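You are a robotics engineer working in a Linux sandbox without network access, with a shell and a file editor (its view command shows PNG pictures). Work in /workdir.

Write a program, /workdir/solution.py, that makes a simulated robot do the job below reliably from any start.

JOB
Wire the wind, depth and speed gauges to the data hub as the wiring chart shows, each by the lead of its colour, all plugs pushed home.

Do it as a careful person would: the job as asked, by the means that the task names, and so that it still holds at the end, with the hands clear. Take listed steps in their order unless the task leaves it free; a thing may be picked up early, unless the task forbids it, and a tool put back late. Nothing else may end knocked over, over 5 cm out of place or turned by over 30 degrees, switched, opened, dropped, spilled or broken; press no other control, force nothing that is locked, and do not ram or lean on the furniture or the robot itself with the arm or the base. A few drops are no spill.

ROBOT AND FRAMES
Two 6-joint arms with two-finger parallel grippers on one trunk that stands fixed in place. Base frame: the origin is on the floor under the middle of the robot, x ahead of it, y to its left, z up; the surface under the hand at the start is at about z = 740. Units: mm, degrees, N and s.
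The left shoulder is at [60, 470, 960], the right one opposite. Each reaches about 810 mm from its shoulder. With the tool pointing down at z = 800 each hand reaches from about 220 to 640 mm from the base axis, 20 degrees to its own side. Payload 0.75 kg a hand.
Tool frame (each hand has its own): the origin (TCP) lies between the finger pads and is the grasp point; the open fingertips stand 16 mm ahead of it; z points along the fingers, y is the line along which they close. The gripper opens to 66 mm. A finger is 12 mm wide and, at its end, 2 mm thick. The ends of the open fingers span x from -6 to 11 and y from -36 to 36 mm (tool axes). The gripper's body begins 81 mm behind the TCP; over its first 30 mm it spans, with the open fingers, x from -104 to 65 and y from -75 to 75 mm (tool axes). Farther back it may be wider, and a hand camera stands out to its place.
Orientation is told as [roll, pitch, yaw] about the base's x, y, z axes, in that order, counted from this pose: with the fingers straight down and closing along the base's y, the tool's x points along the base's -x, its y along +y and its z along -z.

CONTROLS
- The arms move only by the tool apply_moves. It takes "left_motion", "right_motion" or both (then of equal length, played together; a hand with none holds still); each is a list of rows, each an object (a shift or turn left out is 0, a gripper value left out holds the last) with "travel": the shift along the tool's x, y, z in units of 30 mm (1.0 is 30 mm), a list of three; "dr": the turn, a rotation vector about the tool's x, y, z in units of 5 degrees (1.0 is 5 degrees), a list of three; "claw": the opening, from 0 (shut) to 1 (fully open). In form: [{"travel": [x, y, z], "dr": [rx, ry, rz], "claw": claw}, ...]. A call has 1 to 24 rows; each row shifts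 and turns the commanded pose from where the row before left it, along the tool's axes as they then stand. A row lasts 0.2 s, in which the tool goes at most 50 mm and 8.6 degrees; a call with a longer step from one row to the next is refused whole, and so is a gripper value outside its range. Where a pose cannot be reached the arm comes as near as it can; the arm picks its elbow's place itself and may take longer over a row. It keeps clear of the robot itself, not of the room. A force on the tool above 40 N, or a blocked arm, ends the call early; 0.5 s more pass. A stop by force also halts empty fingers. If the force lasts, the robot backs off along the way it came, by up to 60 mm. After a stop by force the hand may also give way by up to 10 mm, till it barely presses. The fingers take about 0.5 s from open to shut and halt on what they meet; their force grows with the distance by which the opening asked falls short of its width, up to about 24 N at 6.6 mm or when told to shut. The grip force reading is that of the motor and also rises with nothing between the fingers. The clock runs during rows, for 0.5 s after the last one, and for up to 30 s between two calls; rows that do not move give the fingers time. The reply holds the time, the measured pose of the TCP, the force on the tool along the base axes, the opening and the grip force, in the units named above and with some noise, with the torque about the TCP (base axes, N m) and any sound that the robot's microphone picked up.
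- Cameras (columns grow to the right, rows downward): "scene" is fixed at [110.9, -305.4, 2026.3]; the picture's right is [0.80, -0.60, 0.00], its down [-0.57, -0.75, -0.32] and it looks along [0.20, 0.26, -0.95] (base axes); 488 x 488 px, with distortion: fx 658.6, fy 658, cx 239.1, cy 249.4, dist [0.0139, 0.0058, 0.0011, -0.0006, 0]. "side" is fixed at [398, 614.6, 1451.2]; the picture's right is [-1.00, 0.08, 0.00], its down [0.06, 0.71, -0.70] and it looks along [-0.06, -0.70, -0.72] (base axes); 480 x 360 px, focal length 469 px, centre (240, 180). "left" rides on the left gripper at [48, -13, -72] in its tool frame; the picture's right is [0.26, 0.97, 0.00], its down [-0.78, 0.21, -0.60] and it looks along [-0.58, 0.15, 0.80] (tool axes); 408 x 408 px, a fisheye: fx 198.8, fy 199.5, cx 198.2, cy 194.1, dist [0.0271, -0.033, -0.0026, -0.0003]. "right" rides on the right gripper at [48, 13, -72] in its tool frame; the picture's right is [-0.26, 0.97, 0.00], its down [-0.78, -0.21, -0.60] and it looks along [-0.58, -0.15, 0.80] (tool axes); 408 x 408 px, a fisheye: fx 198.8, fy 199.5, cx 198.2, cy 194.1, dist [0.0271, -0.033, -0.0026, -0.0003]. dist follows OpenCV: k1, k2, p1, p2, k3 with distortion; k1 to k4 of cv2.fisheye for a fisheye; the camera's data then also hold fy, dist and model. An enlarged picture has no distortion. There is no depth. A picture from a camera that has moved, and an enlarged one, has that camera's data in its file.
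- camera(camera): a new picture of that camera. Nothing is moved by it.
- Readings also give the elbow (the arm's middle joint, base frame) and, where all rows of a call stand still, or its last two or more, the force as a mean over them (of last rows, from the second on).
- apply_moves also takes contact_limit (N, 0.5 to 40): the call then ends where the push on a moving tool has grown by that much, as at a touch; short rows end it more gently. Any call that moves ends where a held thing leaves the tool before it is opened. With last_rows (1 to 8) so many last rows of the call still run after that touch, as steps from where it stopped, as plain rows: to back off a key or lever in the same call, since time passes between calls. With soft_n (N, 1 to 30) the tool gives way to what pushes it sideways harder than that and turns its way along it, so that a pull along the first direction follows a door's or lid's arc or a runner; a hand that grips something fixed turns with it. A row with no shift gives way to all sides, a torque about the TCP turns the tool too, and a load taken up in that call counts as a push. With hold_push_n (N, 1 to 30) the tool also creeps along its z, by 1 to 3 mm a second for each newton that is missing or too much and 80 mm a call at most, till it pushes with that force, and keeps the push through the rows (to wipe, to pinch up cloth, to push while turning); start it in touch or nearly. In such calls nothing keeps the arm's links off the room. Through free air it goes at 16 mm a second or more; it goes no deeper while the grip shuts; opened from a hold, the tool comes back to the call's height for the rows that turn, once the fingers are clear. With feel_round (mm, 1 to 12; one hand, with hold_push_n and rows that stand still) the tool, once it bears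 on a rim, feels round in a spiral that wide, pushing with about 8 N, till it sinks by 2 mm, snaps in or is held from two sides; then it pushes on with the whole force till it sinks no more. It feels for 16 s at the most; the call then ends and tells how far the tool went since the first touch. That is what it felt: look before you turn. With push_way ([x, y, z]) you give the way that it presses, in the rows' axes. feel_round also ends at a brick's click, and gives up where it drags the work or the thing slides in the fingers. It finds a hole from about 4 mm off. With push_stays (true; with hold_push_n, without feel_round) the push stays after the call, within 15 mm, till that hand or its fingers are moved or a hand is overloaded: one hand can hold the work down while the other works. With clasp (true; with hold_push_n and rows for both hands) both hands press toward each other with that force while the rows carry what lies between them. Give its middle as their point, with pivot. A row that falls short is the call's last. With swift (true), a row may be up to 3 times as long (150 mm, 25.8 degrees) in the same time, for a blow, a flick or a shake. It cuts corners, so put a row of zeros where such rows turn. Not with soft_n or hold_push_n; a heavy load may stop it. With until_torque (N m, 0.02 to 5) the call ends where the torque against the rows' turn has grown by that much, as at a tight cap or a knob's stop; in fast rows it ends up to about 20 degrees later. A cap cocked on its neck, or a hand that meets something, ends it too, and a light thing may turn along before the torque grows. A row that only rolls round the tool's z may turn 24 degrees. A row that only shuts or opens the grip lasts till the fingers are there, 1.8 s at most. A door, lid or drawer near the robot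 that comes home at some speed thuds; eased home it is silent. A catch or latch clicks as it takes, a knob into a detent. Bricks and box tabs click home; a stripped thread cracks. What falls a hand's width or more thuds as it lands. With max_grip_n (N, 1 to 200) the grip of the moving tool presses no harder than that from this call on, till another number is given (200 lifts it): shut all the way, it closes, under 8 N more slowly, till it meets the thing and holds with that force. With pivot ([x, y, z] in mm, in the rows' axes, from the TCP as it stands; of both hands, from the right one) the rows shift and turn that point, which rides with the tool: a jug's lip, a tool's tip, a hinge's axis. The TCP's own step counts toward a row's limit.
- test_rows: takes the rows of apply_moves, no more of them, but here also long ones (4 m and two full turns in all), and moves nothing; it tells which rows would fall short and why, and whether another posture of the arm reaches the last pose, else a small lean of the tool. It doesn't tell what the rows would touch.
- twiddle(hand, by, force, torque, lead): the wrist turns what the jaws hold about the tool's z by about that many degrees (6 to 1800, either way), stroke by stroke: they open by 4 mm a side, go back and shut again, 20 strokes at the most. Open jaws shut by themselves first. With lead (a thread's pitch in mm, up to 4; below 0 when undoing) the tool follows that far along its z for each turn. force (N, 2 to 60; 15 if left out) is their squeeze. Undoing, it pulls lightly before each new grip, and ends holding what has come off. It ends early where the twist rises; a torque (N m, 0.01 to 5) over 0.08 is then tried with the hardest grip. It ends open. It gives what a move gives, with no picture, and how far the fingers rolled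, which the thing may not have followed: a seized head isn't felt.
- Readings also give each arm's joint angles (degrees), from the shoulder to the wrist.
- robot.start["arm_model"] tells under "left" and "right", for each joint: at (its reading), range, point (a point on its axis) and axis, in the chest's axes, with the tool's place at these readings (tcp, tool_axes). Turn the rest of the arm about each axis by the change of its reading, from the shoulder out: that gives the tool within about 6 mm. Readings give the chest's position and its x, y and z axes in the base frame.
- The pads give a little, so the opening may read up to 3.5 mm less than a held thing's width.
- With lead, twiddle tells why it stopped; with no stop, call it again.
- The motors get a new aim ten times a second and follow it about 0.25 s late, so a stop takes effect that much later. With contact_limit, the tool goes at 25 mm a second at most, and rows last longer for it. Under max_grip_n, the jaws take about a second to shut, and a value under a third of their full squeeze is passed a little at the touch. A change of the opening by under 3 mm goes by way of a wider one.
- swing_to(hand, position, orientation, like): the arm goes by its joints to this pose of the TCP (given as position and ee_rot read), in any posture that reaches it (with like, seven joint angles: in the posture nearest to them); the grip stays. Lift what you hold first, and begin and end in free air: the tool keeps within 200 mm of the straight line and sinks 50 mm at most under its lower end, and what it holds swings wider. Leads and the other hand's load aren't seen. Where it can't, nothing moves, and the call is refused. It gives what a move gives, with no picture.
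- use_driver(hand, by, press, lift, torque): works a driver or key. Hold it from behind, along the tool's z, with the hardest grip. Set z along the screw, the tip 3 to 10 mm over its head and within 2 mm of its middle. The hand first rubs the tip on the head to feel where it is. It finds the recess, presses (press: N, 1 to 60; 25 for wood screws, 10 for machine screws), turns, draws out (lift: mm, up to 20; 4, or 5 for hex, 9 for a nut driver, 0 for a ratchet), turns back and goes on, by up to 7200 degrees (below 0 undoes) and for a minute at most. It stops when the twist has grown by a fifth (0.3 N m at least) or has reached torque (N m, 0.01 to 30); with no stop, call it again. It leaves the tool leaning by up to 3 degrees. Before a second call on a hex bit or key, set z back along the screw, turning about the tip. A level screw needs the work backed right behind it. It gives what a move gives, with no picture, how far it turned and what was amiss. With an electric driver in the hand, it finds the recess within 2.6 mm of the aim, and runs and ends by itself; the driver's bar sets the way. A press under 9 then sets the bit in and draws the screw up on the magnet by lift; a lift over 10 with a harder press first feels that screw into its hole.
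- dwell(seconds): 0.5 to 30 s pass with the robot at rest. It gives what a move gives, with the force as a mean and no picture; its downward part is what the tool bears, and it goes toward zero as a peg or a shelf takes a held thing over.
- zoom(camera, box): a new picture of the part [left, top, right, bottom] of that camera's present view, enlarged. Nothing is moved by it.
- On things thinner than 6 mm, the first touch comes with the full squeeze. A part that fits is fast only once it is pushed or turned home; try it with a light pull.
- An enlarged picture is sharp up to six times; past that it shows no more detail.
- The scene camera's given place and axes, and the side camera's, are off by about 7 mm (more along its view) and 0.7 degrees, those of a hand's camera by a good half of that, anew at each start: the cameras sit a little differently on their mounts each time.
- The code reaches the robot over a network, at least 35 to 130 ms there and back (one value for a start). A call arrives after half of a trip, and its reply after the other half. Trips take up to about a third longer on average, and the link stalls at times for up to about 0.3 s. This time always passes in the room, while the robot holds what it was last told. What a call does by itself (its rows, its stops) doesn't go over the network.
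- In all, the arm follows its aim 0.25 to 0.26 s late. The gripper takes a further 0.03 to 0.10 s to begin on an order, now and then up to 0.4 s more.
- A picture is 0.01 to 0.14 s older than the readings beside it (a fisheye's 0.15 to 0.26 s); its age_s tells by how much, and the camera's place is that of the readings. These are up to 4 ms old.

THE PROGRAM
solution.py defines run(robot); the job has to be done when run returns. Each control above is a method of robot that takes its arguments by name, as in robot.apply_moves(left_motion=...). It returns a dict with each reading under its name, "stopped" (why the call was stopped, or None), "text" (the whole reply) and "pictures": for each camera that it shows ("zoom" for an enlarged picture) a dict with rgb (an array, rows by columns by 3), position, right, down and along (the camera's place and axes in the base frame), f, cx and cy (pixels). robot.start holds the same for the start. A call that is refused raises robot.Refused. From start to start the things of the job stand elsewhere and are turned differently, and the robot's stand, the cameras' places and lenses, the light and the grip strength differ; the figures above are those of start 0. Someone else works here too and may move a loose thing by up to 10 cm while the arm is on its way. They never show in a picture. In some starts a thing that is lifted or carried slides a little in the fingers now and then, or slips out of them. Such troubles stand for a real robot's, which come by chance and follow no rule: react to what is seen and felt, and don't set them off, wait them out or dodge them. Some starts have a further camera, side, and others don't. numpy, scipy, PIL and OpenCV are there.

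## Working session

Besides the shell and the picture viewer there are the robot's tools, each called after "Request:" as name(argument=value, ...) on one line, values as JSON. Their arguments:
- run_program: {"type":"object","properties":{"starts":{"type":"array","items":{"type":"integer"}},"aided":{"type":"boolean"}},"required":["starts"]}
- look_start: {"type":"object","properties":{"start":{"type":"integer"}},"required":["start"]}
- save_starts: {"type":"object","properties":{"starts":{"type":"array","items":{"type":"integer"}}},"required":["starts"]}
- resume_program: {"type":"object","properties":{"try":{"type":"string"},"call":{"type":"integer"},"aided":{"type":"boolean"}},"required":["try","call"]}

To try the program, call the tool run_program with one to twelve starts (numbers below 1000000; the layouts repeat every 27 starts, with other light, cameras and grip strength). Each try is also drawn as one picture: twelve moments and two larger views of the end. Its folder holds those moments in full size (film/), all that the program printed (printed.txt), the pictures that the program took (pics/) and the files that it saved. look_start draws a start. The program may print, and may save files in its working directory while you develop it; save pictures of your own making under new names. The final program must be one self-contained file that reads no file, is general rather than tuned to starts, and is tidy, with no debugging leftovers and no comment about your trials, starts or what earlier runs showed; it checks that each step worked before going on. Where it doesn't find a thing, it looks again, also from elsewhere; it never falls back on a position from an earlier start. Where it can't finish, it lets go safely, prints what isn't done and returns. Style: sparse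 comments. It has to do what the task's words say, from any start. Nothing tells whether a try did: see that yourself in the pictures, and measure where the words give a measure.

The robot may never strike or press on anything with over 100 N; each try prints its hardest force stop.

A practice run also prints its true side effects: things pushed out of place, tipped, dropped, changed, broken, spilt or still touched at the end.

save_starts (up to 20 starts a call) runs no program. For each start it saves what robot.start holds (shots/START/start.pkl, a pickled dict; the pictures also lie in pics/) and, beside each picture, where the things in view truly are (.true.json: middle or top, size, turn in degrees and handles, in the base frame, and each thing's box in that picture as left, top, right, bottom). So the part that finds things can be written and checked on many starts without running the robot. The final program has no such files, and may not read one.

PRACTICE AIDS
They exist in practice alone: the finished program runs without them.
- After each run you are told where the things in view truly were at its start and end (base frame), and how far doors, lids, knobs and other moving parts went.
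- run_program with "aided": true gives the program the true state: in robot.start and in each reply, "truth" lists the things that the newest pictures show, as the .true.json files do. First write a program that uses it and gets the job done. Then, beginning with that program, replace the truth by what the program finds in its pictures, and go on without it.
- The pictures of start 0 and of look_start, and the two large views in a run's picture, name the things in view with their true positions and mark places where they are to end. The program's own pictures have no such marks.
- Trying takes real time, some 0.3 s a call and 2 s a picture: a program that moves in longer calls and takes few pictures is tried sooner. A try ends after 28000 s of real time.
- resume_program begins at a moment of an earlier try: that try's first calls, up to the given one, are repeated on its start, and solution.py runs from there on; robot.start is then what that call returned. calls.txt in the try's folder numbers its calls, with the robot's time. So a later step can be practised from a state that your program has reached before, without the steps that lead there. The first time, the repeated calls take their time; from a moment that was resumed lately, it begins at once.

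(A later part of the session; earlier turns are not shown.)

Request:
run_program(starts=[1172,1134,1135,1067,1068,1069,1070,1071,1072,1073,1074,1075])

```text
start 1172: the program ran to its end; ended at 724 s after 438 calls; force stops 0; side effects: none; picture: runs/049_start1172/film.png
truly, at the start (base frame, mm): yellow lead middle [329.0, 75.0, 744.0]; yellow plug middle [449.0, 102.0, 748.0], turned -104.0 degrees; yellow plug middle [430.0, 6.0, 748.0], turned -95.0 degrees; red lead middle [292.0, -23.0, 743.0]; red plug middle [388.0, 58.0, 748.0], turned -73.0 degrees; red plug middle [411.0, -36.0, 748.0], turned -75.0 degrees; blue lead middle [253.0, -178.0, 743.0]; blue plug middle [342.0, -93.0, 748.0], turned -69.0 degrees; blue plug middle [376.0, -183.0, 748.0], turned -69.0 degrees; scrap tray middle [320.0, 335.0, 752.0], turned -90.0 degrees; new filter element middle [500.0, 328.0, 776.0], turned -90.0 degrees; red t-shirt middle [365.0, -409.0, 767.0], its own corners (two of the hem, then the upper outer ends) [[393.0, -422.0, 746.0], [404.0, -399.0, 746.0], [354.0, -317.0, 745.0], [458.0, -485.0, 745.0]], the middle of its top edge [351.0, -453.0, 745.0], 25% lying open; washing basket middle [488.0, -398.0, 765.0], turned -90.0 degrees; yellow t-shirt middle [593.0, -392.0, 778.0], its own corners (two of the hem, then the upper outer ends) [[610.0, -370.0, 745.0], [602.0, -421.0, 746.0], [630.0, -474.0, 745.0], [543.0, -344.0, 745.0]], the middle of its top edge [596.0, -421.0, 811.0], 18% lying open
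truly, at the end (base frame, mm): yellow lead middle [405.0, 15.0, 760.0]; yellow plug middle [508.0, 107.0, 782.0], turned -89.0 degrees; yellow plug middle [508.0, -85.0, 782.0], turned -90.0 degrees; red lead middle [403.0, -94.0, 760.0]; red plug middle [508.0, -3.0, 782.0], turned -90.0 degrees; red plug middle [507.0, -185.0, 782.0], turned -90.0 degrees; blue lead middle [404.0, 132.0, 759.0]; blue plug middle [508.0, 190.0, 782.0], turned -90.0 degrees; blue plug middle [508.0, 52.0, 781.0], turned -89.0 degrees; tee bolt middle [419.0, 557.0, 807.0], turned -140.0 degrees; clogged filter element middle [305.0, 535.0, 776.0], turned -90.0 degrees; red t-shirt middle [365.0, -409.0, 767.0], its own corners (two of the hem, then the upper outer ends) [[393.0, -422.0, 746.0], [404.0, -399.0, 746.0], [354.0, -317.0, 745.0], [458.0, -485.0, 745.0]], the middle of its top edge [351.0, -453.0, 745.0], 25% lying open; scrap tray middle [320.0, 335.0, 752.0], turned -90.0 degrees; washing basket middle [488.0, -398.0, 765.0], turned -90.0 degrees; new filter element middle [500.0, 328.0, 776.0], turned -90.0 degrees; filter lid middle [520.0, 662.0, 776.0], turned -90.0 degrees
Setback: the left hand was stopped: stopped in row 8 (left hand): the held thing left the tool; the commanded pose is now the measured one.
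Setback: the right hand was stopped: stopped in row 6 (right hand): the held thing left the tool; the commanded pose is now the measured one.
Setback: the left hand was stopped: stopped in row 10 (left hand): the held thing left the tool; the commanded pose is now the measured one.

start 1134: the program ran to its end; ended at 424 s after 266 calls; force stops 0; side effects: none; picture: runs/049_start1134/film.png
truly, at the start (base frame, mm): yellow lead middle [297.0, 165.0, 744.0]; yellow plug middle [405.0, 237.0, 748.0], turned -74.0 degrees; yellow plug middle [409.0, 141.0, 748.0], turned -77.0 degrees; red lead middle [295.0, 62.0, 744.0]; red plug middle [407.0, 59.0, 748.0], turned -118.0 degrees; red plug middle [386.0, -33.0, 748.0], turned -118.0 degrees; blue lead middle [332.0, -235.0, 743.0]; blue plug middle [412.0, -157.0, 748.0], turned -58.0 degrees; blue plug middle [463.0, -238.0, 748.0], turned -58.0 degrees; scrap tray middle [320.0, 335.0, 752.0], turned -90.0 degrees; new filter element middle [500.0, 328.0, 776.0], turned -90.0 degrees; red t-shirt middle [365.0, -409.0, 767.0], its own corners (two of the hem, then the upper outer ends) [[393.0, -422.0, 746.0], [404.0, -399.0, 746.0], [354.0, -317.0, 745.0], [458.0, -484.0, 745.0]], the middle of its top edge [351.0, -452.0, 745.0], 25% lying open
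truly, at the end (base frame, mm): yellow lead middle [409.0, 6.0, 760.0]; yellow plug middle [508.0, 108.0, 782.0], turned -90.0 degrees; yellow plug middle [508.0, -84.0, 782.0], turned -91.0 degrees; red lead middle [413.0, -103.0, 759.0]; red plug middle [508.0, -3.0, 781.0], turned -88.0 degrees; red plug middle [508.0, -185.0, 782.0], turned -90.0 degrees; blue lead middle [402.0, 139.0, 762.0]; blue plug middle [508.0, 190.0, 782.0], turned -90.0 degrees; blue plug middle [508.0, 53.0, 782.0], turned -90.0 degrees; tee bolt middle [419.0, 558.0, 807.0], turned -140.0 degrees; clogged filter element middle [305.0, 535.0, 776.0], turned -90.0 degrees; red t-shirt middle [365.0, -409.0, 767.0], its own corners (two of the hem, then the upper outer ends) [[393.0, -422.0, 746.0], [404.0, -399.0, 746.0], [354.0, -317.0, 745.0], [458.0, -484.0, 745.0]], the middle of its top edge [351.0, -452.0, 745.0], 25% lying open; scrap tray middle [320.0, 335.0, 752.0], turned -90.0 degrees; washing basket middle [488.0, -398.0, 765.0], turned -90.0 degrees; new filter element middle [500.0, 328.0, 776.0], turned -90.0 degrees; filter lid middle [520.0, 662.0, 776.0], turned -90.0 degrees

start 1135: the program ran to its end; ended at 503 s after 318 calls; force stops 0; side effects: none; picture: runs/049_start1135/film.png
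truly, at the start (base frame, mm): yellow lead middle [342.0, 185.0, 743.0]; yellow plug middle [463.0, 201.0, 748.0], turned -106.0 degrees; yellow plug middle [437.0, 109.0, 748.0], turned -106.0 degrees; red lead middle [293.0, -47.0, 743.0]; red plug middle [388.0, 31.0, 748.0], turned -73.0 degrees; red plug middle [415.0, -61.0, 748.0], turned -73.0 degrees; blue lead middle [276.0, -209.0, 743.0]; blue plug middle [353.0, -112.0, 748.0], turned -61.0 degrees; blue plug middle [399.0, -197.0, 748.0], turned -61.0 degrees; new filter element middle [500.0, 328.0, 776.0], turned -90.0 degrees; scrap tray middle [320.0, 335.0, 752.0], turned -90.0 degrees; red t-shirt middle [365.0, -409.0, 767.0], its own corners (two of the hem, then the upper outer ends) [[393.0, -422.0, 746.0], [404.0, -399.0, 746.0], [354.0, -317.0, 745.0], [458.0, -485.0, 745.0]], the middle of its top edge [351.0, -453.0, 745.0], 25% lying open; wiring chart middle [728.0, 43.0, 873.0], turned -92.0 degrees; tee bolt middle [419.0, 557.0, 807.0], turned -140.0 degrees; clogged filter element middle [305.0, 535.0, 776.0], turned -90.0 degrees; washing basket middle [488.0, -398.0, 765.0], turned -90.0 degrees
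truly, at the end (base frame, mm): yellow lead middle [404.0, 11.0, 761.0]; yellow plug middle [508.0, 107.0, 781.0], turned -90.0 degrees; yellow plug middle [508.0, -85.0, 782.0], turned -90.0 degrees; red lead middle [403.0, -94.0, 761.0]; red plug middle [507.0, -3.0, 783.0], turned -89.0 degrees; red plug middle [507.0, -185.0, 782.0], turned -90.0 degrees; blue lead middle [399.0, 122.0, 761.0]; blue plug middle [508.0, 190.0, 782.0], turned -90.0 degrees; blue plug middle [508.0, 52.0, 782.0], turned -90.0 degrees; tee bolt middle [419.0, 557.0, 807.0], turned -140.0 degrees; clogged filter element middle [305.0, 535.0, 776.0], turned -90.0 degrees; red t-shirt middle [365.0, -409.0, 767.0], its own corners (two of the hem, then the upper outer ends) [[393.0, -422.0, 746.0], [404.0, -399.0, 746.0], [354.0, -317.0, 745.0], [458.0, -485.0, 745.0]], the middle of its top edge [351.0, -453.0, 745.0], 25% lying open; scrap tray middle [320.0, 335.0, 752.0], turned -90.0 degrees; washing basket middle [488.0, -398.0, 765.0], turned -90.0 degrees; new filter element middle [500.0, 328.0, 776.0], turned -90.0 degrees; filter lid middle [520.0, 662.0, 776.0], turned -90.0 degrees
Setback: the right hand was stopped: stopped in row 17 (right hand): the held thing left the tool; the commanded pose is now the measured one.

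start 1067: the program ran to its end; ended at 570 s after 339 calls; force stops 0; side effects: none; picture: runs/049_start1067/film.png
truly, at the start (base frame, mm): yellow lead middle [300.0, 192.0, 743.0]; yellow plug middle [419.0, 222.0, 748.0], turned -99.0 degrees; yellow plug middle [404.0, 127.0, 748.0], turned -99.0 degrees; red lead middle [292.0, 28.0, 743.0]; red plug middle [412.0, 56.0, 748.0], turned -100.0 degrees; red plug middle [395.0, -39.0, 748.0], turned -100.0 degrees; blue lead middle [266.0, -185.0, 743.0]; blue plug middle [351.0, -97.0, 748.0], turned -67.0 degrees; blue plug middle [388.0, -185.0, 748.0], turned -67.0 degrees; scrap tray middle [320.0, 335.0, 752.0], turned -90.0 degrees; new filter element middle [500.0, 328.0, 776.0], turned -90.0 degrees
truly, at the end (base frame, mm): yellow lead middle [405.0, 5.0, 760.0]; yellow plug middle [507.0, 107.0, 782.0], turned -89.0 degrees; yellow plug middle [507.0, -85.0, 782.0], turned -89.0 degrees; red lead middle [403.0, -94.0, 761.0]; red plug middle [508.0, -3.0, 782.0], turned -89.0 degrees; red plug middle [508.0, -184.0, 783.0], turned -91.0 degrees; blue lead middle [399.0, 119.0, 760.0]; blue plug middle [508.0, 190.0, 782.0], turned -89.0 degrees; blue plug middle [508.0, 52.0, 781.0], turned -89.0 degrees; tee bolt middle [419.0, 557.0, 807.0], turned -140.0 degrees; clogged filter element middle [305.0, 535.0, 776.0], turned -90.0 degrees; red t-shirt middle [365.0, -409.0, 767.0], its own corners (two of the hem, then the upper outer ends) [[393.0, -422.0, 746.0], [404.0, -399.0, 746.0], [354.0, -317.0, 745.0], [458.0, -485.0, 745.0]], the middle of its top edge [351.0, -453.0, 745.0], 25% lying open; scrap tray middle [320.0, 335.0, 752.0], turned -90.0 degrees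; washing basket middle [488.0, -398.0, 765.0], turned -90.0 degrees; new filter element middle [500.0, 328.0, 776.0], turned -90.0 degrees; filter lid middle [520.0, 662.0, 776.0], turned -90.0 degrees

start 1068: the program ran to its end; ended at 400 s after 246 calls; force stops 0; side effects: none; picture: runs/049_start1068/film.png
truly, at the start (base frame, mm): yellow lead middle [301.0, 51.0, 743.0]; yellow plug middle [381.0, 144.0, 748.0], turned -64.0 degrees; yellow plug middle [423.0, 58.0, 748.0], turned -64.0 degrees; red lead middle [341.0, -84.0, 743.0]; red plug middle [449.0, -24.0, 748.0], turned -84.0 degrees; red plug middle [459.0, -120.0, 748.0], turned -84.0 degrees; blue lead middle [285.0, -191.0, 743.0]; blue plug middle [406.0, -168.0, 748.0], turned -102.0 degrees; blue plug middle [386.0, -262.0, 748.0], turned -102.0 degrees; red t-shirt middle [365.0, -459.0, 767.0], its own corners (two of the hem, then the upper outer ends) [[393.0, -472.0, 746.0], [404.0, -449.0, 746.0], [354.0, -367.0, 745.0], [458.0, -535.0, 745.0]], the middle of its top edge [351.0, -503.0, 745.0], 25% lying open; scrap tray middle [320.0, 285.0, 752.0], turned -90.0 degrees; washing basket middle [488.0, -448.0, 765.0], turned -90.0 degrees; new filter element middle [500.0, 278.0, 776.0], turned -90.0 degrees; yellow t-shirt middle [593.0, -442.0, 778.0], its own corners (two of the hem, then the upper outer ends) [[610.0, -420.0, 745.0], [602.0, -471.0, 746.0], [630.0, -524.0, 745.0], [543.0, -394.0, 745.0]], the middle of its top edge [596.0, -471.0, 811.0], 18% lying open; wiring chart middle [724.0, -79.0, 873.0], turned -92.0 degrees
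truly, at the end (base frame, mm): yellow lead middle [405.0, -39.0, 760.0]; yellow plug middle [508.0, 57.0, 782.0], turned -90.0 degrees; yellow plug middle [508.0, -135.0, 781.0], turned -90.0 degrees; red lead middle [403.0, -144.0, 760.0]; red plug middle [508.0, -52.0, 782.0], turned -90.0 degrees; red plug middle [507.0, -235.0, 782.0], turned -90.0 degrees; blue lead middle [399.0, 71.0, 761.0]; blue plug middle [508.0, 140.0, 782.0], turned -90.0 degrees; blue plug middle [507.0, 3.0, 781.0], turned -90.0 degrees; clogged filter element middle [305.0, 485.0, 776.0], turned -90.0 degrees; red t-shirt middle [365.0, -459.0, 767.0], its own corners (two of the hem, then the upper outer ends) [[393.0, -472.0, 746.0], [404.0, -449.0, 746.0], [354.0, -367.0, 745.0], [458.0, -535.0, 745.0]], the middle of its top edge [351.0, -503.0, 745.0], 25% lying open; washing basket middle [488.0, -448.0, 765.0], turned -90.0 degrees; scrap tray middle [320.0, 285.0, 752.0], turned -90.0 degrees; new filter element middle [500.0, 278.0, 776.0], turned -90.0 degrees; yellow t-shirt middle [593.0, -442.0, 778.0], its own corners (two of the hem, then the upper outer ends) [[610.0, -420.0, 745.0], [602.0, -471.0, 746.0], [630.0, -524.0, 745.0], [543.0, -394.0, 745.0]], the middle of its top edge [596.0, -471.0, 811.0], 18% lying open; leaflet middle [714.0, 440.0, 873.0], turned -90.0 degrees

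start 1069: the program ran to its end; ended at 511 s after 312 calls; force stops 0; side effects: none; picture: runs/049_start1069/film.png
truly, at the start (base frame, mm): yellow lead middle [326.0, 114.0, 743.0]; yellow plug middle [423.0, 189.0, 748.0], turned -75.0 degrees; yellow plug middle [447.0, 97.0, 748.0], turned -75.0 degrees; red lead middle [334.0, -31.0, 743.0]; red plug middle [433.0, 41.0, 748.0], turned -77.0 degrees; red plug middle [455.0, -53.0, 748.0], turned -77.0 degrees; blue lead middle [345.0, -173.0, 743.0]; blue plug middle [466.0, -195.0, 748.0], turned -123.0 degrees; blue plug middle [413.0, -275.0, 748.0], turned -123.0 degrees; scrap tray middle [320.0, 285.0, 752.0], turned -90.0 degrees; new filter element middle [500.0, 278.0, 776.0], turned -90.0 degrees; clogged filter element middle [305.0, 485.0, 776.0], turned -90.0 degrees; tee bolt middle [419.0, 507.0, 807.0], turned -140.0 degrees; red t-shirt middle [365.0, -459.0, 767.0], its own corners (two of the hem, then the upper outer ends) [[393.0, -472.0, 746.0], [404.0, -449.0, 746.0], [354.0, -367.0, 745.0], [458.0, -535.0, 745.0]], the middle of its top edge [351.0, -503.0, 745.0], 25% lying open
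truly, at the end (base frame, mm): yellow lead middle [405.0, -38.0, 761.0]; yellow plug middle [508.0, 57.0, 782.0], turned -90.0 degrees; yellow plug middle [508.0, -135.0, 782.0], turned -90.0 degrees; red lead middle [404.0, -143.0, 760.0]; red plug middle [508.0, -52.0, 782.0], turned -90.0 degrees; red plug middle [508.0, -235.0, 782.0], turned -90.0 degrees; blue lead middle [398.0, 73.0, 760.0]; blue plug middle [508.0, 140.0, 782.0], turned -90.0 degrees; blue plug middle [508.0, 3.0, 781.0], turned -90.0 degrees; red t-shirt middle [365.0, -459.0, 767.0], its own corners (two of the hem, then the upper outer ends) [[393.0, -472.0, 746.0], [404.0, -449.0, 746.0], [354.0, -367.0, 745.0], [458.0, -535.0, 745.0]], the middle of its top edge [351.0, -503.0, 745.0], 25% lying open; clogged filter element middle [305.0, 485.0, 776.0], turned -90.0 degrees; washing basket middle [488.0, -448.0, 765.0], turned -90.0 degrees; scrap tray middle [320.0, 285.0, 752.0], turned -90.0 degrees; filter lid middle [520.0, 612.0, 776.0], turned -90.0 degrees; yellow t-shirt middle [593.0, -442.0, 778.0], its own corners (two of the hem, then the upper outer ends) [[610.0, -420.0, 745.0], [602.0, -471.0, 746.0], [630.0, -524.0, 745.0], [543.0, -394.0, 745.0]], the middle of its top edge [596.0, -471.0, 811.0], 18% lying open; feeder arm middle [309.0, 733.0, 773.0], turned -70.0 degrees
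Setback: the right hand was stopped: stopped in row 8 (right hand): the held thing left the tool; the commanded pose is now the measured one.
Setback: the right hand was stopped: stopped in row 9 (right hand): the held thing left the tool; the commanded pose is now the measured one.

start 1070: the program ran to its end; ended at 457 s after 278 calls; force stops 0; side effects: none; picture: runs/049_start1070/film.png
truly, at the start (base frame, mm): yellow lead middle [356.0, 179.0, 743.0]; yellow plug middle [417.0, 286.0, 748.0], turned -53.0 degrees; yellow plug middle [475.0, 210.0, 748.0], turned -53.0 degrees; red lead middle [353.0, 40.0, 743.0]; red plug middle [429.0, 136.0, 748.0], turned -61.0 degrees; red plug middle [476.0, 52.0, 748.0], turned -61.0 degrees; blue lead middle [305.0, -49.0, 745.0]; blue plug middle [429.0, -61.0, 748.0], turned -116.0 degrees; blue plug middle [381.0, -144.0, 748.0], turned -119.0 degrees; scrap tray middle [320.0, 385.0, 752.0], turned -90.0 degrees; red t-shirt middle [365.0, -359.0, 767.0], its own corners (two of the hem, then the upper outer ends) [[393.0, -372.0, 746.0], [404.0, -349.0, 746.0], [354.0, -267.0, 745.0], [458.0, -434.0, 745.0]], the middle of its top edge [351.0, -402.0, 745.0], 25% lying open; new filter element middle [500.0, 378.0, 776.0], turned -90.0 degrees
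truly, at the end (base frame, mm): yellow lead middle [405.0, 58.0, 760.0]; yellow plug middle [508.0, 157.0, 781.0], turned -89.0 degrees; yellow plug middle [508.0, -36.0, 781.0], turned -89.0 degrees; red lead middle [403.0, -43.0, 760.0]; red plug middle [508.0, 48.0, 782.0], turned -90.0 degrees; red plug middle [508.0, -135.0, 782.0], turned -91.0 degrees; blue lead middle [399.0, 170.0, 760.0]; blue plug middle [508.0, 240.0, 782.0], turned -89.0 degrees; blue plug middle [508.0, 103.0, 781.0], turned -90.0 degrees; clogged filter element middle [305.0, 585.0, 776.0], turned -90.0 degrees; red t-shirt middle [365.0, -359.0, 767.0], its own corners (two of the hem, then the upper outer ends) [[393.0, -372.0, 746.0], [404.0, -349.0, 746.0], [354.0, -267.0, 745.0], [458.0, -434.0, 745.0]], the middle of its top edge [351.0, -402.0, 745.0], 25% lying open; scrap tray middle [320.0, 385.0, 752.0], turned -90.0 degrees; new filter element middle [500.0, 378.0, 776.0], turned -90.0 degrees; washing basket middle [488.0, -348.0, 765.0], turned -90.0 degrees; yellow t-shirt middle [593.0, -341.0, 778.0], its own corners (two of the hem, then the upper outer ends) [[610.0, -319.0, 745.0], [602.0, -371.0, 746.0], [630.0, -424.0, 745.0], [543.0, -294.0, 745.0]], the middle of its top edge [596.0, -371.0, 811.0], 18% lying open; filter lid middle [520.0, 712.0, 776.0], turned -90.0 degrees

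start 1071: the program ran to its end; ended at 532 s after 324 calls; force stops 0; side effects: none; picture: runs/049_start1071/film.png
truly, at the start (base frame, mm): yellow lead middle [311.0, 229.0, 743.0]; yellow plug middle [442.0, 229.0, 748.0], turned -123.0 degrees; yellow plug middle [389.0, 149.0, 748.0], turned -123.0 degrees; red lead middle [306.0, -49.0, 743.0]; red plug middle [388.0, 43.0, 748.0], turned -65.0 degrees; red plug middle [429.0, -44.0, 748.0], turned -65.0 degrees; blue lead middle [299.0, -131.0, 745.0]; blue plug middle [416.0, -92.0, 748.0], turned -93.0 degrees; blue plug middle [408.0, -188.0, 748.0], turned -96.0 degrees; scrap tray middle [320.0, 335.0, 752.0], turned -90.0 degrees; new filter element middle [500.0, 328.0, 776.0], turned -90.0 degrees; red t-shirt middle [365.0, -409.0, 767.0], its own corners (two of the hem, then the upper outer ends) [[393.0, -422.0, 746.0], [404.0, -399.0, 746.0], [354.0, -317.0, 745.0], [458.0, -485.0, 745.0]], the middle of its top edge [351.0, -453.0, 745.0], 25% lying open; washing basket middle [488.0, -398.0, 765.0], turned -90.0 degrees; wiring chart middle [719.0, 12.0, 873.0], turned -89.0 degrees; yellow t-shirt middle [593.0, -392.0, 778.0], its own corners (two of the hem, then the upper outer ends) [[610.0, -370.0, 745.0], [602.0, -421.0, 746.0], [630.0, -474.0, 745.0], [543.0, -344.0, 745.0]], the middle of its top edge [596.0, -421.0, 811.0], 18% lying open
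truly, at the end (base frame, mm): yellow lead middle [406.0, -1.0, 761.0]; yellow plug middle [508.0, 107.0, 782.0], turned -89.0 degrees; yellow plug middle [508.0, -85.0, 782.0], turned -90.0 degrees; red lead middle [404.0, -94.0, 760.0]; red plug middle [508.0, -3.0, 782.0], turned -90.0 degrees; red plug middle [508.0, -185.0, 782.0], turned -90.0 degrees; blue lead middle [399.0, 121.0, 761.0]; blue plug middle [508.0, 190.0, 782.0], turned -90.0 degrees; blue plug middle [508.0, 52.0, 781.0], turned -89.0 degrees; tee bolt middle [419.0, 557.0, 807.0], turned -140.0 degrees; clogged filter element middle [305.0, 535.0, 776.0], turned -90.0 degrees; red t-shirt middle [365.0, -409.0, 767.0], its own corners (two of the hem, then the upper outer ends) [[393.0, -422.0, 746.0], [404.0, -399.0, 746.0], [354.0, -317.0, 745.0], [458.0, -485.0, 745.0]], the middle of its top edge [351.0, -453.0, 745.0], 25% lying open; scrap tray middle [320.0, 335.0, 752.0], turned -90.0 degrees; washing basket middle [488.0, -398.0, 765.0], turned -90.0 degrees; filter lid middle [520.0, 662.0, 776.0], turned -90.0 degrees; new filter element middle [500.0, 328.0, 776.0], turned -90.0 degrees

start 1072: the program ran to its end; ended at 398 s after 254 calls; force stops 0; side effects: none; picture: runs/049_start1072/film.png
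truly, at the start (base frame, mm): yellow lead middle [350.0, 117.0, 743.0]; yellow plug middle [456.0, 179.0, 748.0], turned -83.0 degrees; yellow plug middle [468.0, 84.0, 748.0], turned -83.0 degrees; red lead middle [332.0, -37.0, 743.0]; red plug middle [428.0, 39.0, 748.0], turned -75.0 degrees; red plug middle [454.0, -54.0, 748.0], turned -75.0 degrees; blue lead middle [253.0, -53.0, 744.0]; blue plug middle [371.0, -23.0, 748.0], turned -97.0 degrees; blue plug middle [358.0, -117.0, 748.0], turned -99.0 degrees; scrap tray middle [320.0, 335.0, 752.0], turned -90.0 degrees; new filter element middle [500.0, 328.0, 776.0], turned -90.0 degrees; red t-shirt middle [365.0, -409.0, 767.0], its own corners (two of the hem, then the upper outer ends) [[393.0, -422.0, 746.0], [404.0, -399.0, 746.0], [354.0, -317.0, 745.0], [458.0, -485.0, 745.0]], the middle of its top edge [351.0, -453.0, 745.0], 25% lying open; washing basket middle [488.0, -398.0, 765.0], turned -90.0 degrees; yellow t-shirt middle [593.0, -392.0, 778.0], its own corners (two of the hem, then the upper outer ends) [[610.0, -370.0, 745.0], [602.0, -421.0, 746.0], [630.0, -474.0, 745.0], [543.0, -344.0, 745.0]], the middle of its top edge [596.0, -421.0, 811.0], 18% lying open
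truly, at the end (base frame, mm): yellow lead middle [404.0, 11.0, 760.0]; yellow plug middle [507.0, 107.0, 782.0], turned -90.0 degrees; yellow plug middle [508.0, -85.0, 782.0], turned -90.0 degrees; red lead middle [404.0, -95.0, 760.0]; red plug middle [508.0, -3.0, 782.0], turned -89.0 degrees; red plug middle [508.0, -185.0, 782.0], turned -90.0 degrees; blue lead middle [400.0, 119.0, 761.0]; blue plug middle [508.0, 190.0, 782.0], turned -89.0 degrees; blue plug middle [508.0, 52.0, 782.0], turned -89.0 degrees; tee bolt middle [419.0, 557.0, 807.0], turned -140.0 degrees; clogged filter element middle [305.0, 535.0, 776.0], turned -90.0 degrees; red t-shirt middle [365.0, -409.0, 767.0], its own corners (two of the hem, then the upper outer ends) [[393.0, -422.0, 746.0], [404.0, -399.0, 746.0], [354.0, -317.0, 745.0], [458.0, -485.0, 745.0]], the middle of its top edge [351.0, -453.0, 745.0], 25% lying open; scrap tray middle [320.0, 335.0, 752.0], turned -90.0 degrees; washing basket middle [488.0, -398.0, 765.0], turned -90.0 degrees; new filter element middle [500.0, 328.0, 776.0], turned -90.0 degrees; filter lid middle [520.0, 662.0, 776.0], turned -90.0 degrees

start 1073: the program ran to its end; ended at 470 s after 289 calls; force stops 0; side effects: none; picture: runs/049_start1073/film.png
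truly, at the start (base frame, mm): yellow lead middle [307.0, 203.0, 743.0]; yellow plug middle [423.0, 240.0, 748.0], turned -91.0 degrees; yellow plug middle [418.0, 152.0, 748.0], turned -95.0 degrees; red lead middle [326.0, 80.0, 743.0]; red plug middle [451.0, 76.0, 748.0], turned -109.0 degrees; red plug middle [408.0, -9.0, 748.0], turned -115.0 degrees; blue lead middle [353.0, -138.0, 743.0]; blue plug middle [475.0, -155.0, 748.0], turned -121.0 degrees; blue plug middle [426.0, -238.0, 748.0], turned -121.0 degrees; scrap tray middle [320.0, 335.0, 752.0], turned -90.0 degrees; new filter element middle [500.0, 328.0, 776.0], turned -90.0 degrees; red t-shirt middle [365.0, -409.0, 767.0], its own corners (two of the hem, then the upper outer ends) [[393.0, -422.0, 746.0], [404.0, -399.0, 746.0], [354.0, -317.0, 745.0], [458.0, -485.0, 745.0]], the middle of its top edge [351.0, -453.0, 745.0], 25% lying open; washing basket middle [488.0, -398.0, 765.0], turned -90.0 degrees; yellow t-shirt middle [593.0, -392.0, 778.0], its own corners (two of the hem, then the upper outer ends) [[610.0, -370.0, 745.0], [602.0, -421.0, 746.0], [630.0, -474.0, 745.0], [543.0, -344.0, 745.0]], the middle of its top edge [596.0, -421.0, 811.0], 18% lying open; wiring chart middle [726.0, 0.0, 873.0], turned -90.0 degrees
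truly, at the end (base frame, mm): yellow lead middle [405.0, 11.0, 761.0]; yellow plug middle [507.0, 107.0, 782.0], turned -90.0 degrees; yellow plug middle [508.0, -85.0, 782.0], turned -89.0 degrees; red lead middle [404.0, -93.0, 760.0]; red plug middle [508.0, -2.0, 782.0], turned -90.0 degrees; red plug middle [508.0, -185.0, 781.0], turned -90.0 degrees; blue lead middle [399.0, 122.0, 760.0]; blue plug middle [508.0, 190.0, 782.0], turned -90.0 degrees; blue plug middle [507.0, 52.0, 781.0], turned -89.0 degrees; tee bolt middle [419.0, 557.0, 807.0], turned -140.0 degrees; clogged filter element middle [305.0, 535.0, 776.0], turned -90.0 degrees; red t-shirt middle [365.0, -409.0, 767.0], its own corners (two of the hem, then the upper outer ends) [[393.0, -422.0, 746.0], [404.0, -399.0, 746.0], [354.0, -317.0, 745.0], [458.0, -485.0, 745.0]], the middle of its top edge [351.0, -453.0, 745.0], 25% lying open; scrap tray middle [320.0, 335.0, 752.0], turned -90.0 degrees; washing basket middle [488.0, -398.0, 765.0], turned -90.0 degrees; new filter element middle [500.0, 328.0, 776.0], turned -90.0 degrees; filter lid middle [520.0, 662.0, 776.0], turned -90.0 degrees
Setback: the right hand was stopped: stopped in row 9 (right hand): the held thing left the tool; the commanded pose is now the measured one.

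start 1074: the program ran to its end; ended at 542 s after 336 calls; force stops 0; side effects: none; picture: runs/049_start1074/film.png
truly, at the start (base frame, mm): yellow lead middle [307.0, 315.0, 743.0]; yellow plug middle [430.0, 321.0, 748.0], turned -110.0 degrees; yellow plug middle [396.0, 231.0, 748.0], turned -110.0 degrees; red lead middle [321.0, 157.0, 743.0]; red plug middle [444.0, 160.0, 748.0], turned -111.0 degrees; red plug middle [409.0, 71.0, 748.0], turned -111.0 degrees; blue lead middle [349.0, 8.0, 743.0]; blue plug middle [469.0, -20.0, 748.0], turned -126.0 degrees; blue plug middle [413.0, -97.0, 748.0], turned -126.0 degrees; red t-shirt middle [365.0, -309.0, 767.0], its own corners (two of the hem, then the upper outer ends) [[393.0, -322.0, 746.0], [404.0, -299.0, 746.0], [354.0, -217.0, 745.0], [458.0, -384.0, 745.0]], the middle of its top edge [351.0, -352.0, 745.0], 25% lying open; washing basket middle [488.0, -298.0, 765.0], turned -90.0 degrees; scrap tray middle [320.0, 435.0, 752.0], turned -90.0 degrees; new filter element middle [500.0, 428.0, 776.0], turned -90.0 degrees; yellow t-shirt middle [593.0, -291.0, 778.0], its own corners (two of the hem, then the upper outer ends) [[610.0, -269.0, 745.0], [602.0, -321.0, 746.0], [630.0, -374.0, 745.0], [543.0, -244.0, 745.0]], the middle of its top edge [596.0, -321.0, 811.0], 18% lying open; wiring chart middle [721.0, 111.0, 873.0], turned -88.0 degrees
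truly, at the end (base frame, mm): yellow lead middle [405.0, 112.0, 761.0]; yellow plug middle [508.0, 208.0, 782.0], turned -90.0 degrees; yellow plug middle [507.0, 15.0, 782.0], turned -90.0 degrees; red lead middle [403.0, 7.0, 760.0]; red plug middle [508.0, 98.0, 782.0], turned -90.0 degrees; red plug middle [507.0, -85.0, 782.0], turned -90.0 degrees; blue lead middle [399.0, 222.0, 760.0]; blue plug middle [508.0, 290.0, 782.0], turned -90.0 degrees; blue plug middle [508.0, 153.0, 781.0], turned -90.0 degrees; tee bolt middle [419.0, 658.0, 807.0], turned -140.0 degrees; scrap tray middle [320.0, 435.0, 752.0], turned -90.0 degrees; clogged filter element middle [305.0, 635.0, 776.0], turned -90.0 degrees; new filter element middle [500.0, 428.0, 776.0], turned -90.0 degrees; red t-shirt middle [365.0, -309.0, 767.0], its own corners (two of the hem, then the upper outer ends) [[393.0, -322.0, 746.0], [404.0, -299.0, 746.0], [354.0, -217.0, 745.0], [458.0, -384.0, 745.0]], the middle of its top edge [351.0, -352.0, 745.0], 25% lying open; washing basket middle [488.0, -298.0, 765.0], turned -90.0 degrees; yellow t-shirt middle [593.0, -291.0, 778.0], its own corners (two of the hem, then the upper outer ends) [[610.0, -269.0, 745.0], [602.0, -321.0, 746.0], [630.0, -374.0, 745.0], [543.0, -244.0, 745.0]], the middle of its top edge [596.0, -321.0, 811.0], 18% lying open
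Setback: the left hand was stopped: stopped in row 2 (left hand): the held thing left the tool; the commanded pose is now the measured one.

start 1075: the program ran to its end; ended at 508 s after 298 calls; force stops 0; side effects: none; picture: runs/049_start1075/film.png
truly, at the start (base frame, mm): yellow lead middle [327.0, 205.0, 743.0]; yellow plug middle [439.0, 256.0, 748.0], turned -88.0 degrees; yellow plug middle [441.0, 160.0, 748.0], turned -88.0 degrees; red lead middle [298.0, -38.0, 743.0]; red plug middle [399.0, 31.0, 748.0], turned -79.0 degrees; red plug middle [419.0, -63.0, 748.0], turned -78.0 degrees; blue lead middle [300.0, -88.0, 744.0]; blue plug middle [400.0, -15.0, 748.0], turned -76.0 degrees; blue plug middle [421.0, -108.0, 748.0], turned -77.0 degrees; scrap tray middle [320.0, 335.0, 752.0], turned -90.0 degrees; new filter element middle [500.0, 328.0, 776.0], turned -90.0 degrees; red t-shirt middle [365.0, -409.0, 767.0], its own corners (two of the hem, then the upper outer ends) [[393.0, -422.0, 746.0], [404.0, -399.0, 746.0], [354.0, -317.0, 745.0], [458.0, -484.0, 745.0]], the middle of its top edge [351.0, -452.0, 745.0], 25% lying open; washing basket middle [488.0, -398.0, 765.0], turned -90.0 degrees
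truly, at the end (base frame, mm): yellow lead middle [405.0, 11.0, 760.0]; yellow plug middle [508.0, 107.0, 781.0], turned -89.0 degrees; yellow plug middle [508.0, -85.0, 782.0], turned -90.0 degrees; red lead middle [403.0, -96.0, 759.0]; red plug middle [508.0, -3.0, 781.0], turned -88.0 degrees; red plug middle [508.0, -185.0, 781.0], turned -90.0 degrees; blue lead middle [400.0, 122.0, 762.0]; blue plug middle [508.0, 190.0, 783.0], turned -90.0 degrees; blue plug middle [508.0, 52.0, 782.0], turned -89.0 degrees; tee bolt middle [419.0, 558.0, 807.0], turned -140.0 degrees; clogged filter element middle [305.0, 535.0, 776.0], turned -90.0 degrees; red t-shirt middle [365.0, -409.0, 767.0], its own corners (two of the hem, then the upper outer ends) [[393.0, -422.0, 746.0], [404.0, -399.0, 746.0], [354.0, -317.0, 745.0], [458.0, -484.0, 745.0]], the middle of its top edge [351.0, -452.0, 745.0], 25% lying open; scrap tray middle [320.0, 335.0, 752.0], turned -90.0 degrees; washing basket middle [488.0, -398.0, 765.0], turned -90.0 degrees; new filter element middle [500.0, 328.0, 776.0], turned -90.0 degrees; filter lid middle [520.0, 662.0, 776.0], turned -90.0 degrees
```

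```bash
cd /workdir; cmp solution.py dev/final_c.py && echo same; wc -l solution.py; ls runs | tail -15; grep -n "open(\|pickle\|truth\|imwrite\|\.save(" solution.py | head; grep -n "#" solution.py | head -60
```

```text
same
1633 solution.py
048_start1115
048_start1118
048_start1145
049_start1067
049_start1068
049_start1069
049_start1070
049_start1071
049_start1072
049_start1073
049_start1074
049_start1075
049_start1134
049_start1135
049_start1172
28:# Panel frame: origin in the hub's middle socket, x into the socket, z up.
42:# Plug frame: origin in the middle of the body's front face, x along the pin.
59:# ---------------------------------------------------------------- geometry
179:# ---------------------------------------------------------------- fitting shapes to edges
237:# ---------------------------------------------------------------- the panel
366:# ---------------------------------------------------------------- plugs
545:# ---------------------------------------------------------------- the chart
611:# ---------------------------------------------------------------- the arms
911:# ---------------------------------------------------------------- grips
938:FREE_WIDTH = (-326.0, 235.0)  # of the counter before the panel, in the panel's frame
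944:# A place to grip a lead: a plug's pose, or a like one on its cable, so far behind the plug.
946:# How to move a plug; without a place to put it down, it goes into its socket.
967:# ---------------------------------------------------------------- the job
973:        self.camera = None  # the fixed camera that shows the panel
977:        self.edge = None  # the counter's front edge, along the panel's x
978:        self.wiring = {}  # socket: colour
980:        self.gaps = {}  # socket: how far the plug in it seems to stand out
981:        self.snapped = {}  # socket: the widest gap with which its plug still counts as home
982:        self.loose = {}  # colour: the poses of the plugs on the counter
983:        self.misses = []  # hands and places where a grip failed
984:        self.jams = []  # hands and sockets where plugging in failed
985:        self.rests = {colour: [] for colour in COLOURS}  # where plugs were put down on their way
987:        self.held = None  # the pose of the held plug in the tool's frame
1019:    # Looking
1133:    # Planning
1262:        # A plug drawn by its cable trails, and so points back to where it lay.
1303:            # A cable that hangs over the edge swings a freed plug round toward the panel.
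1341:    # Handling
```

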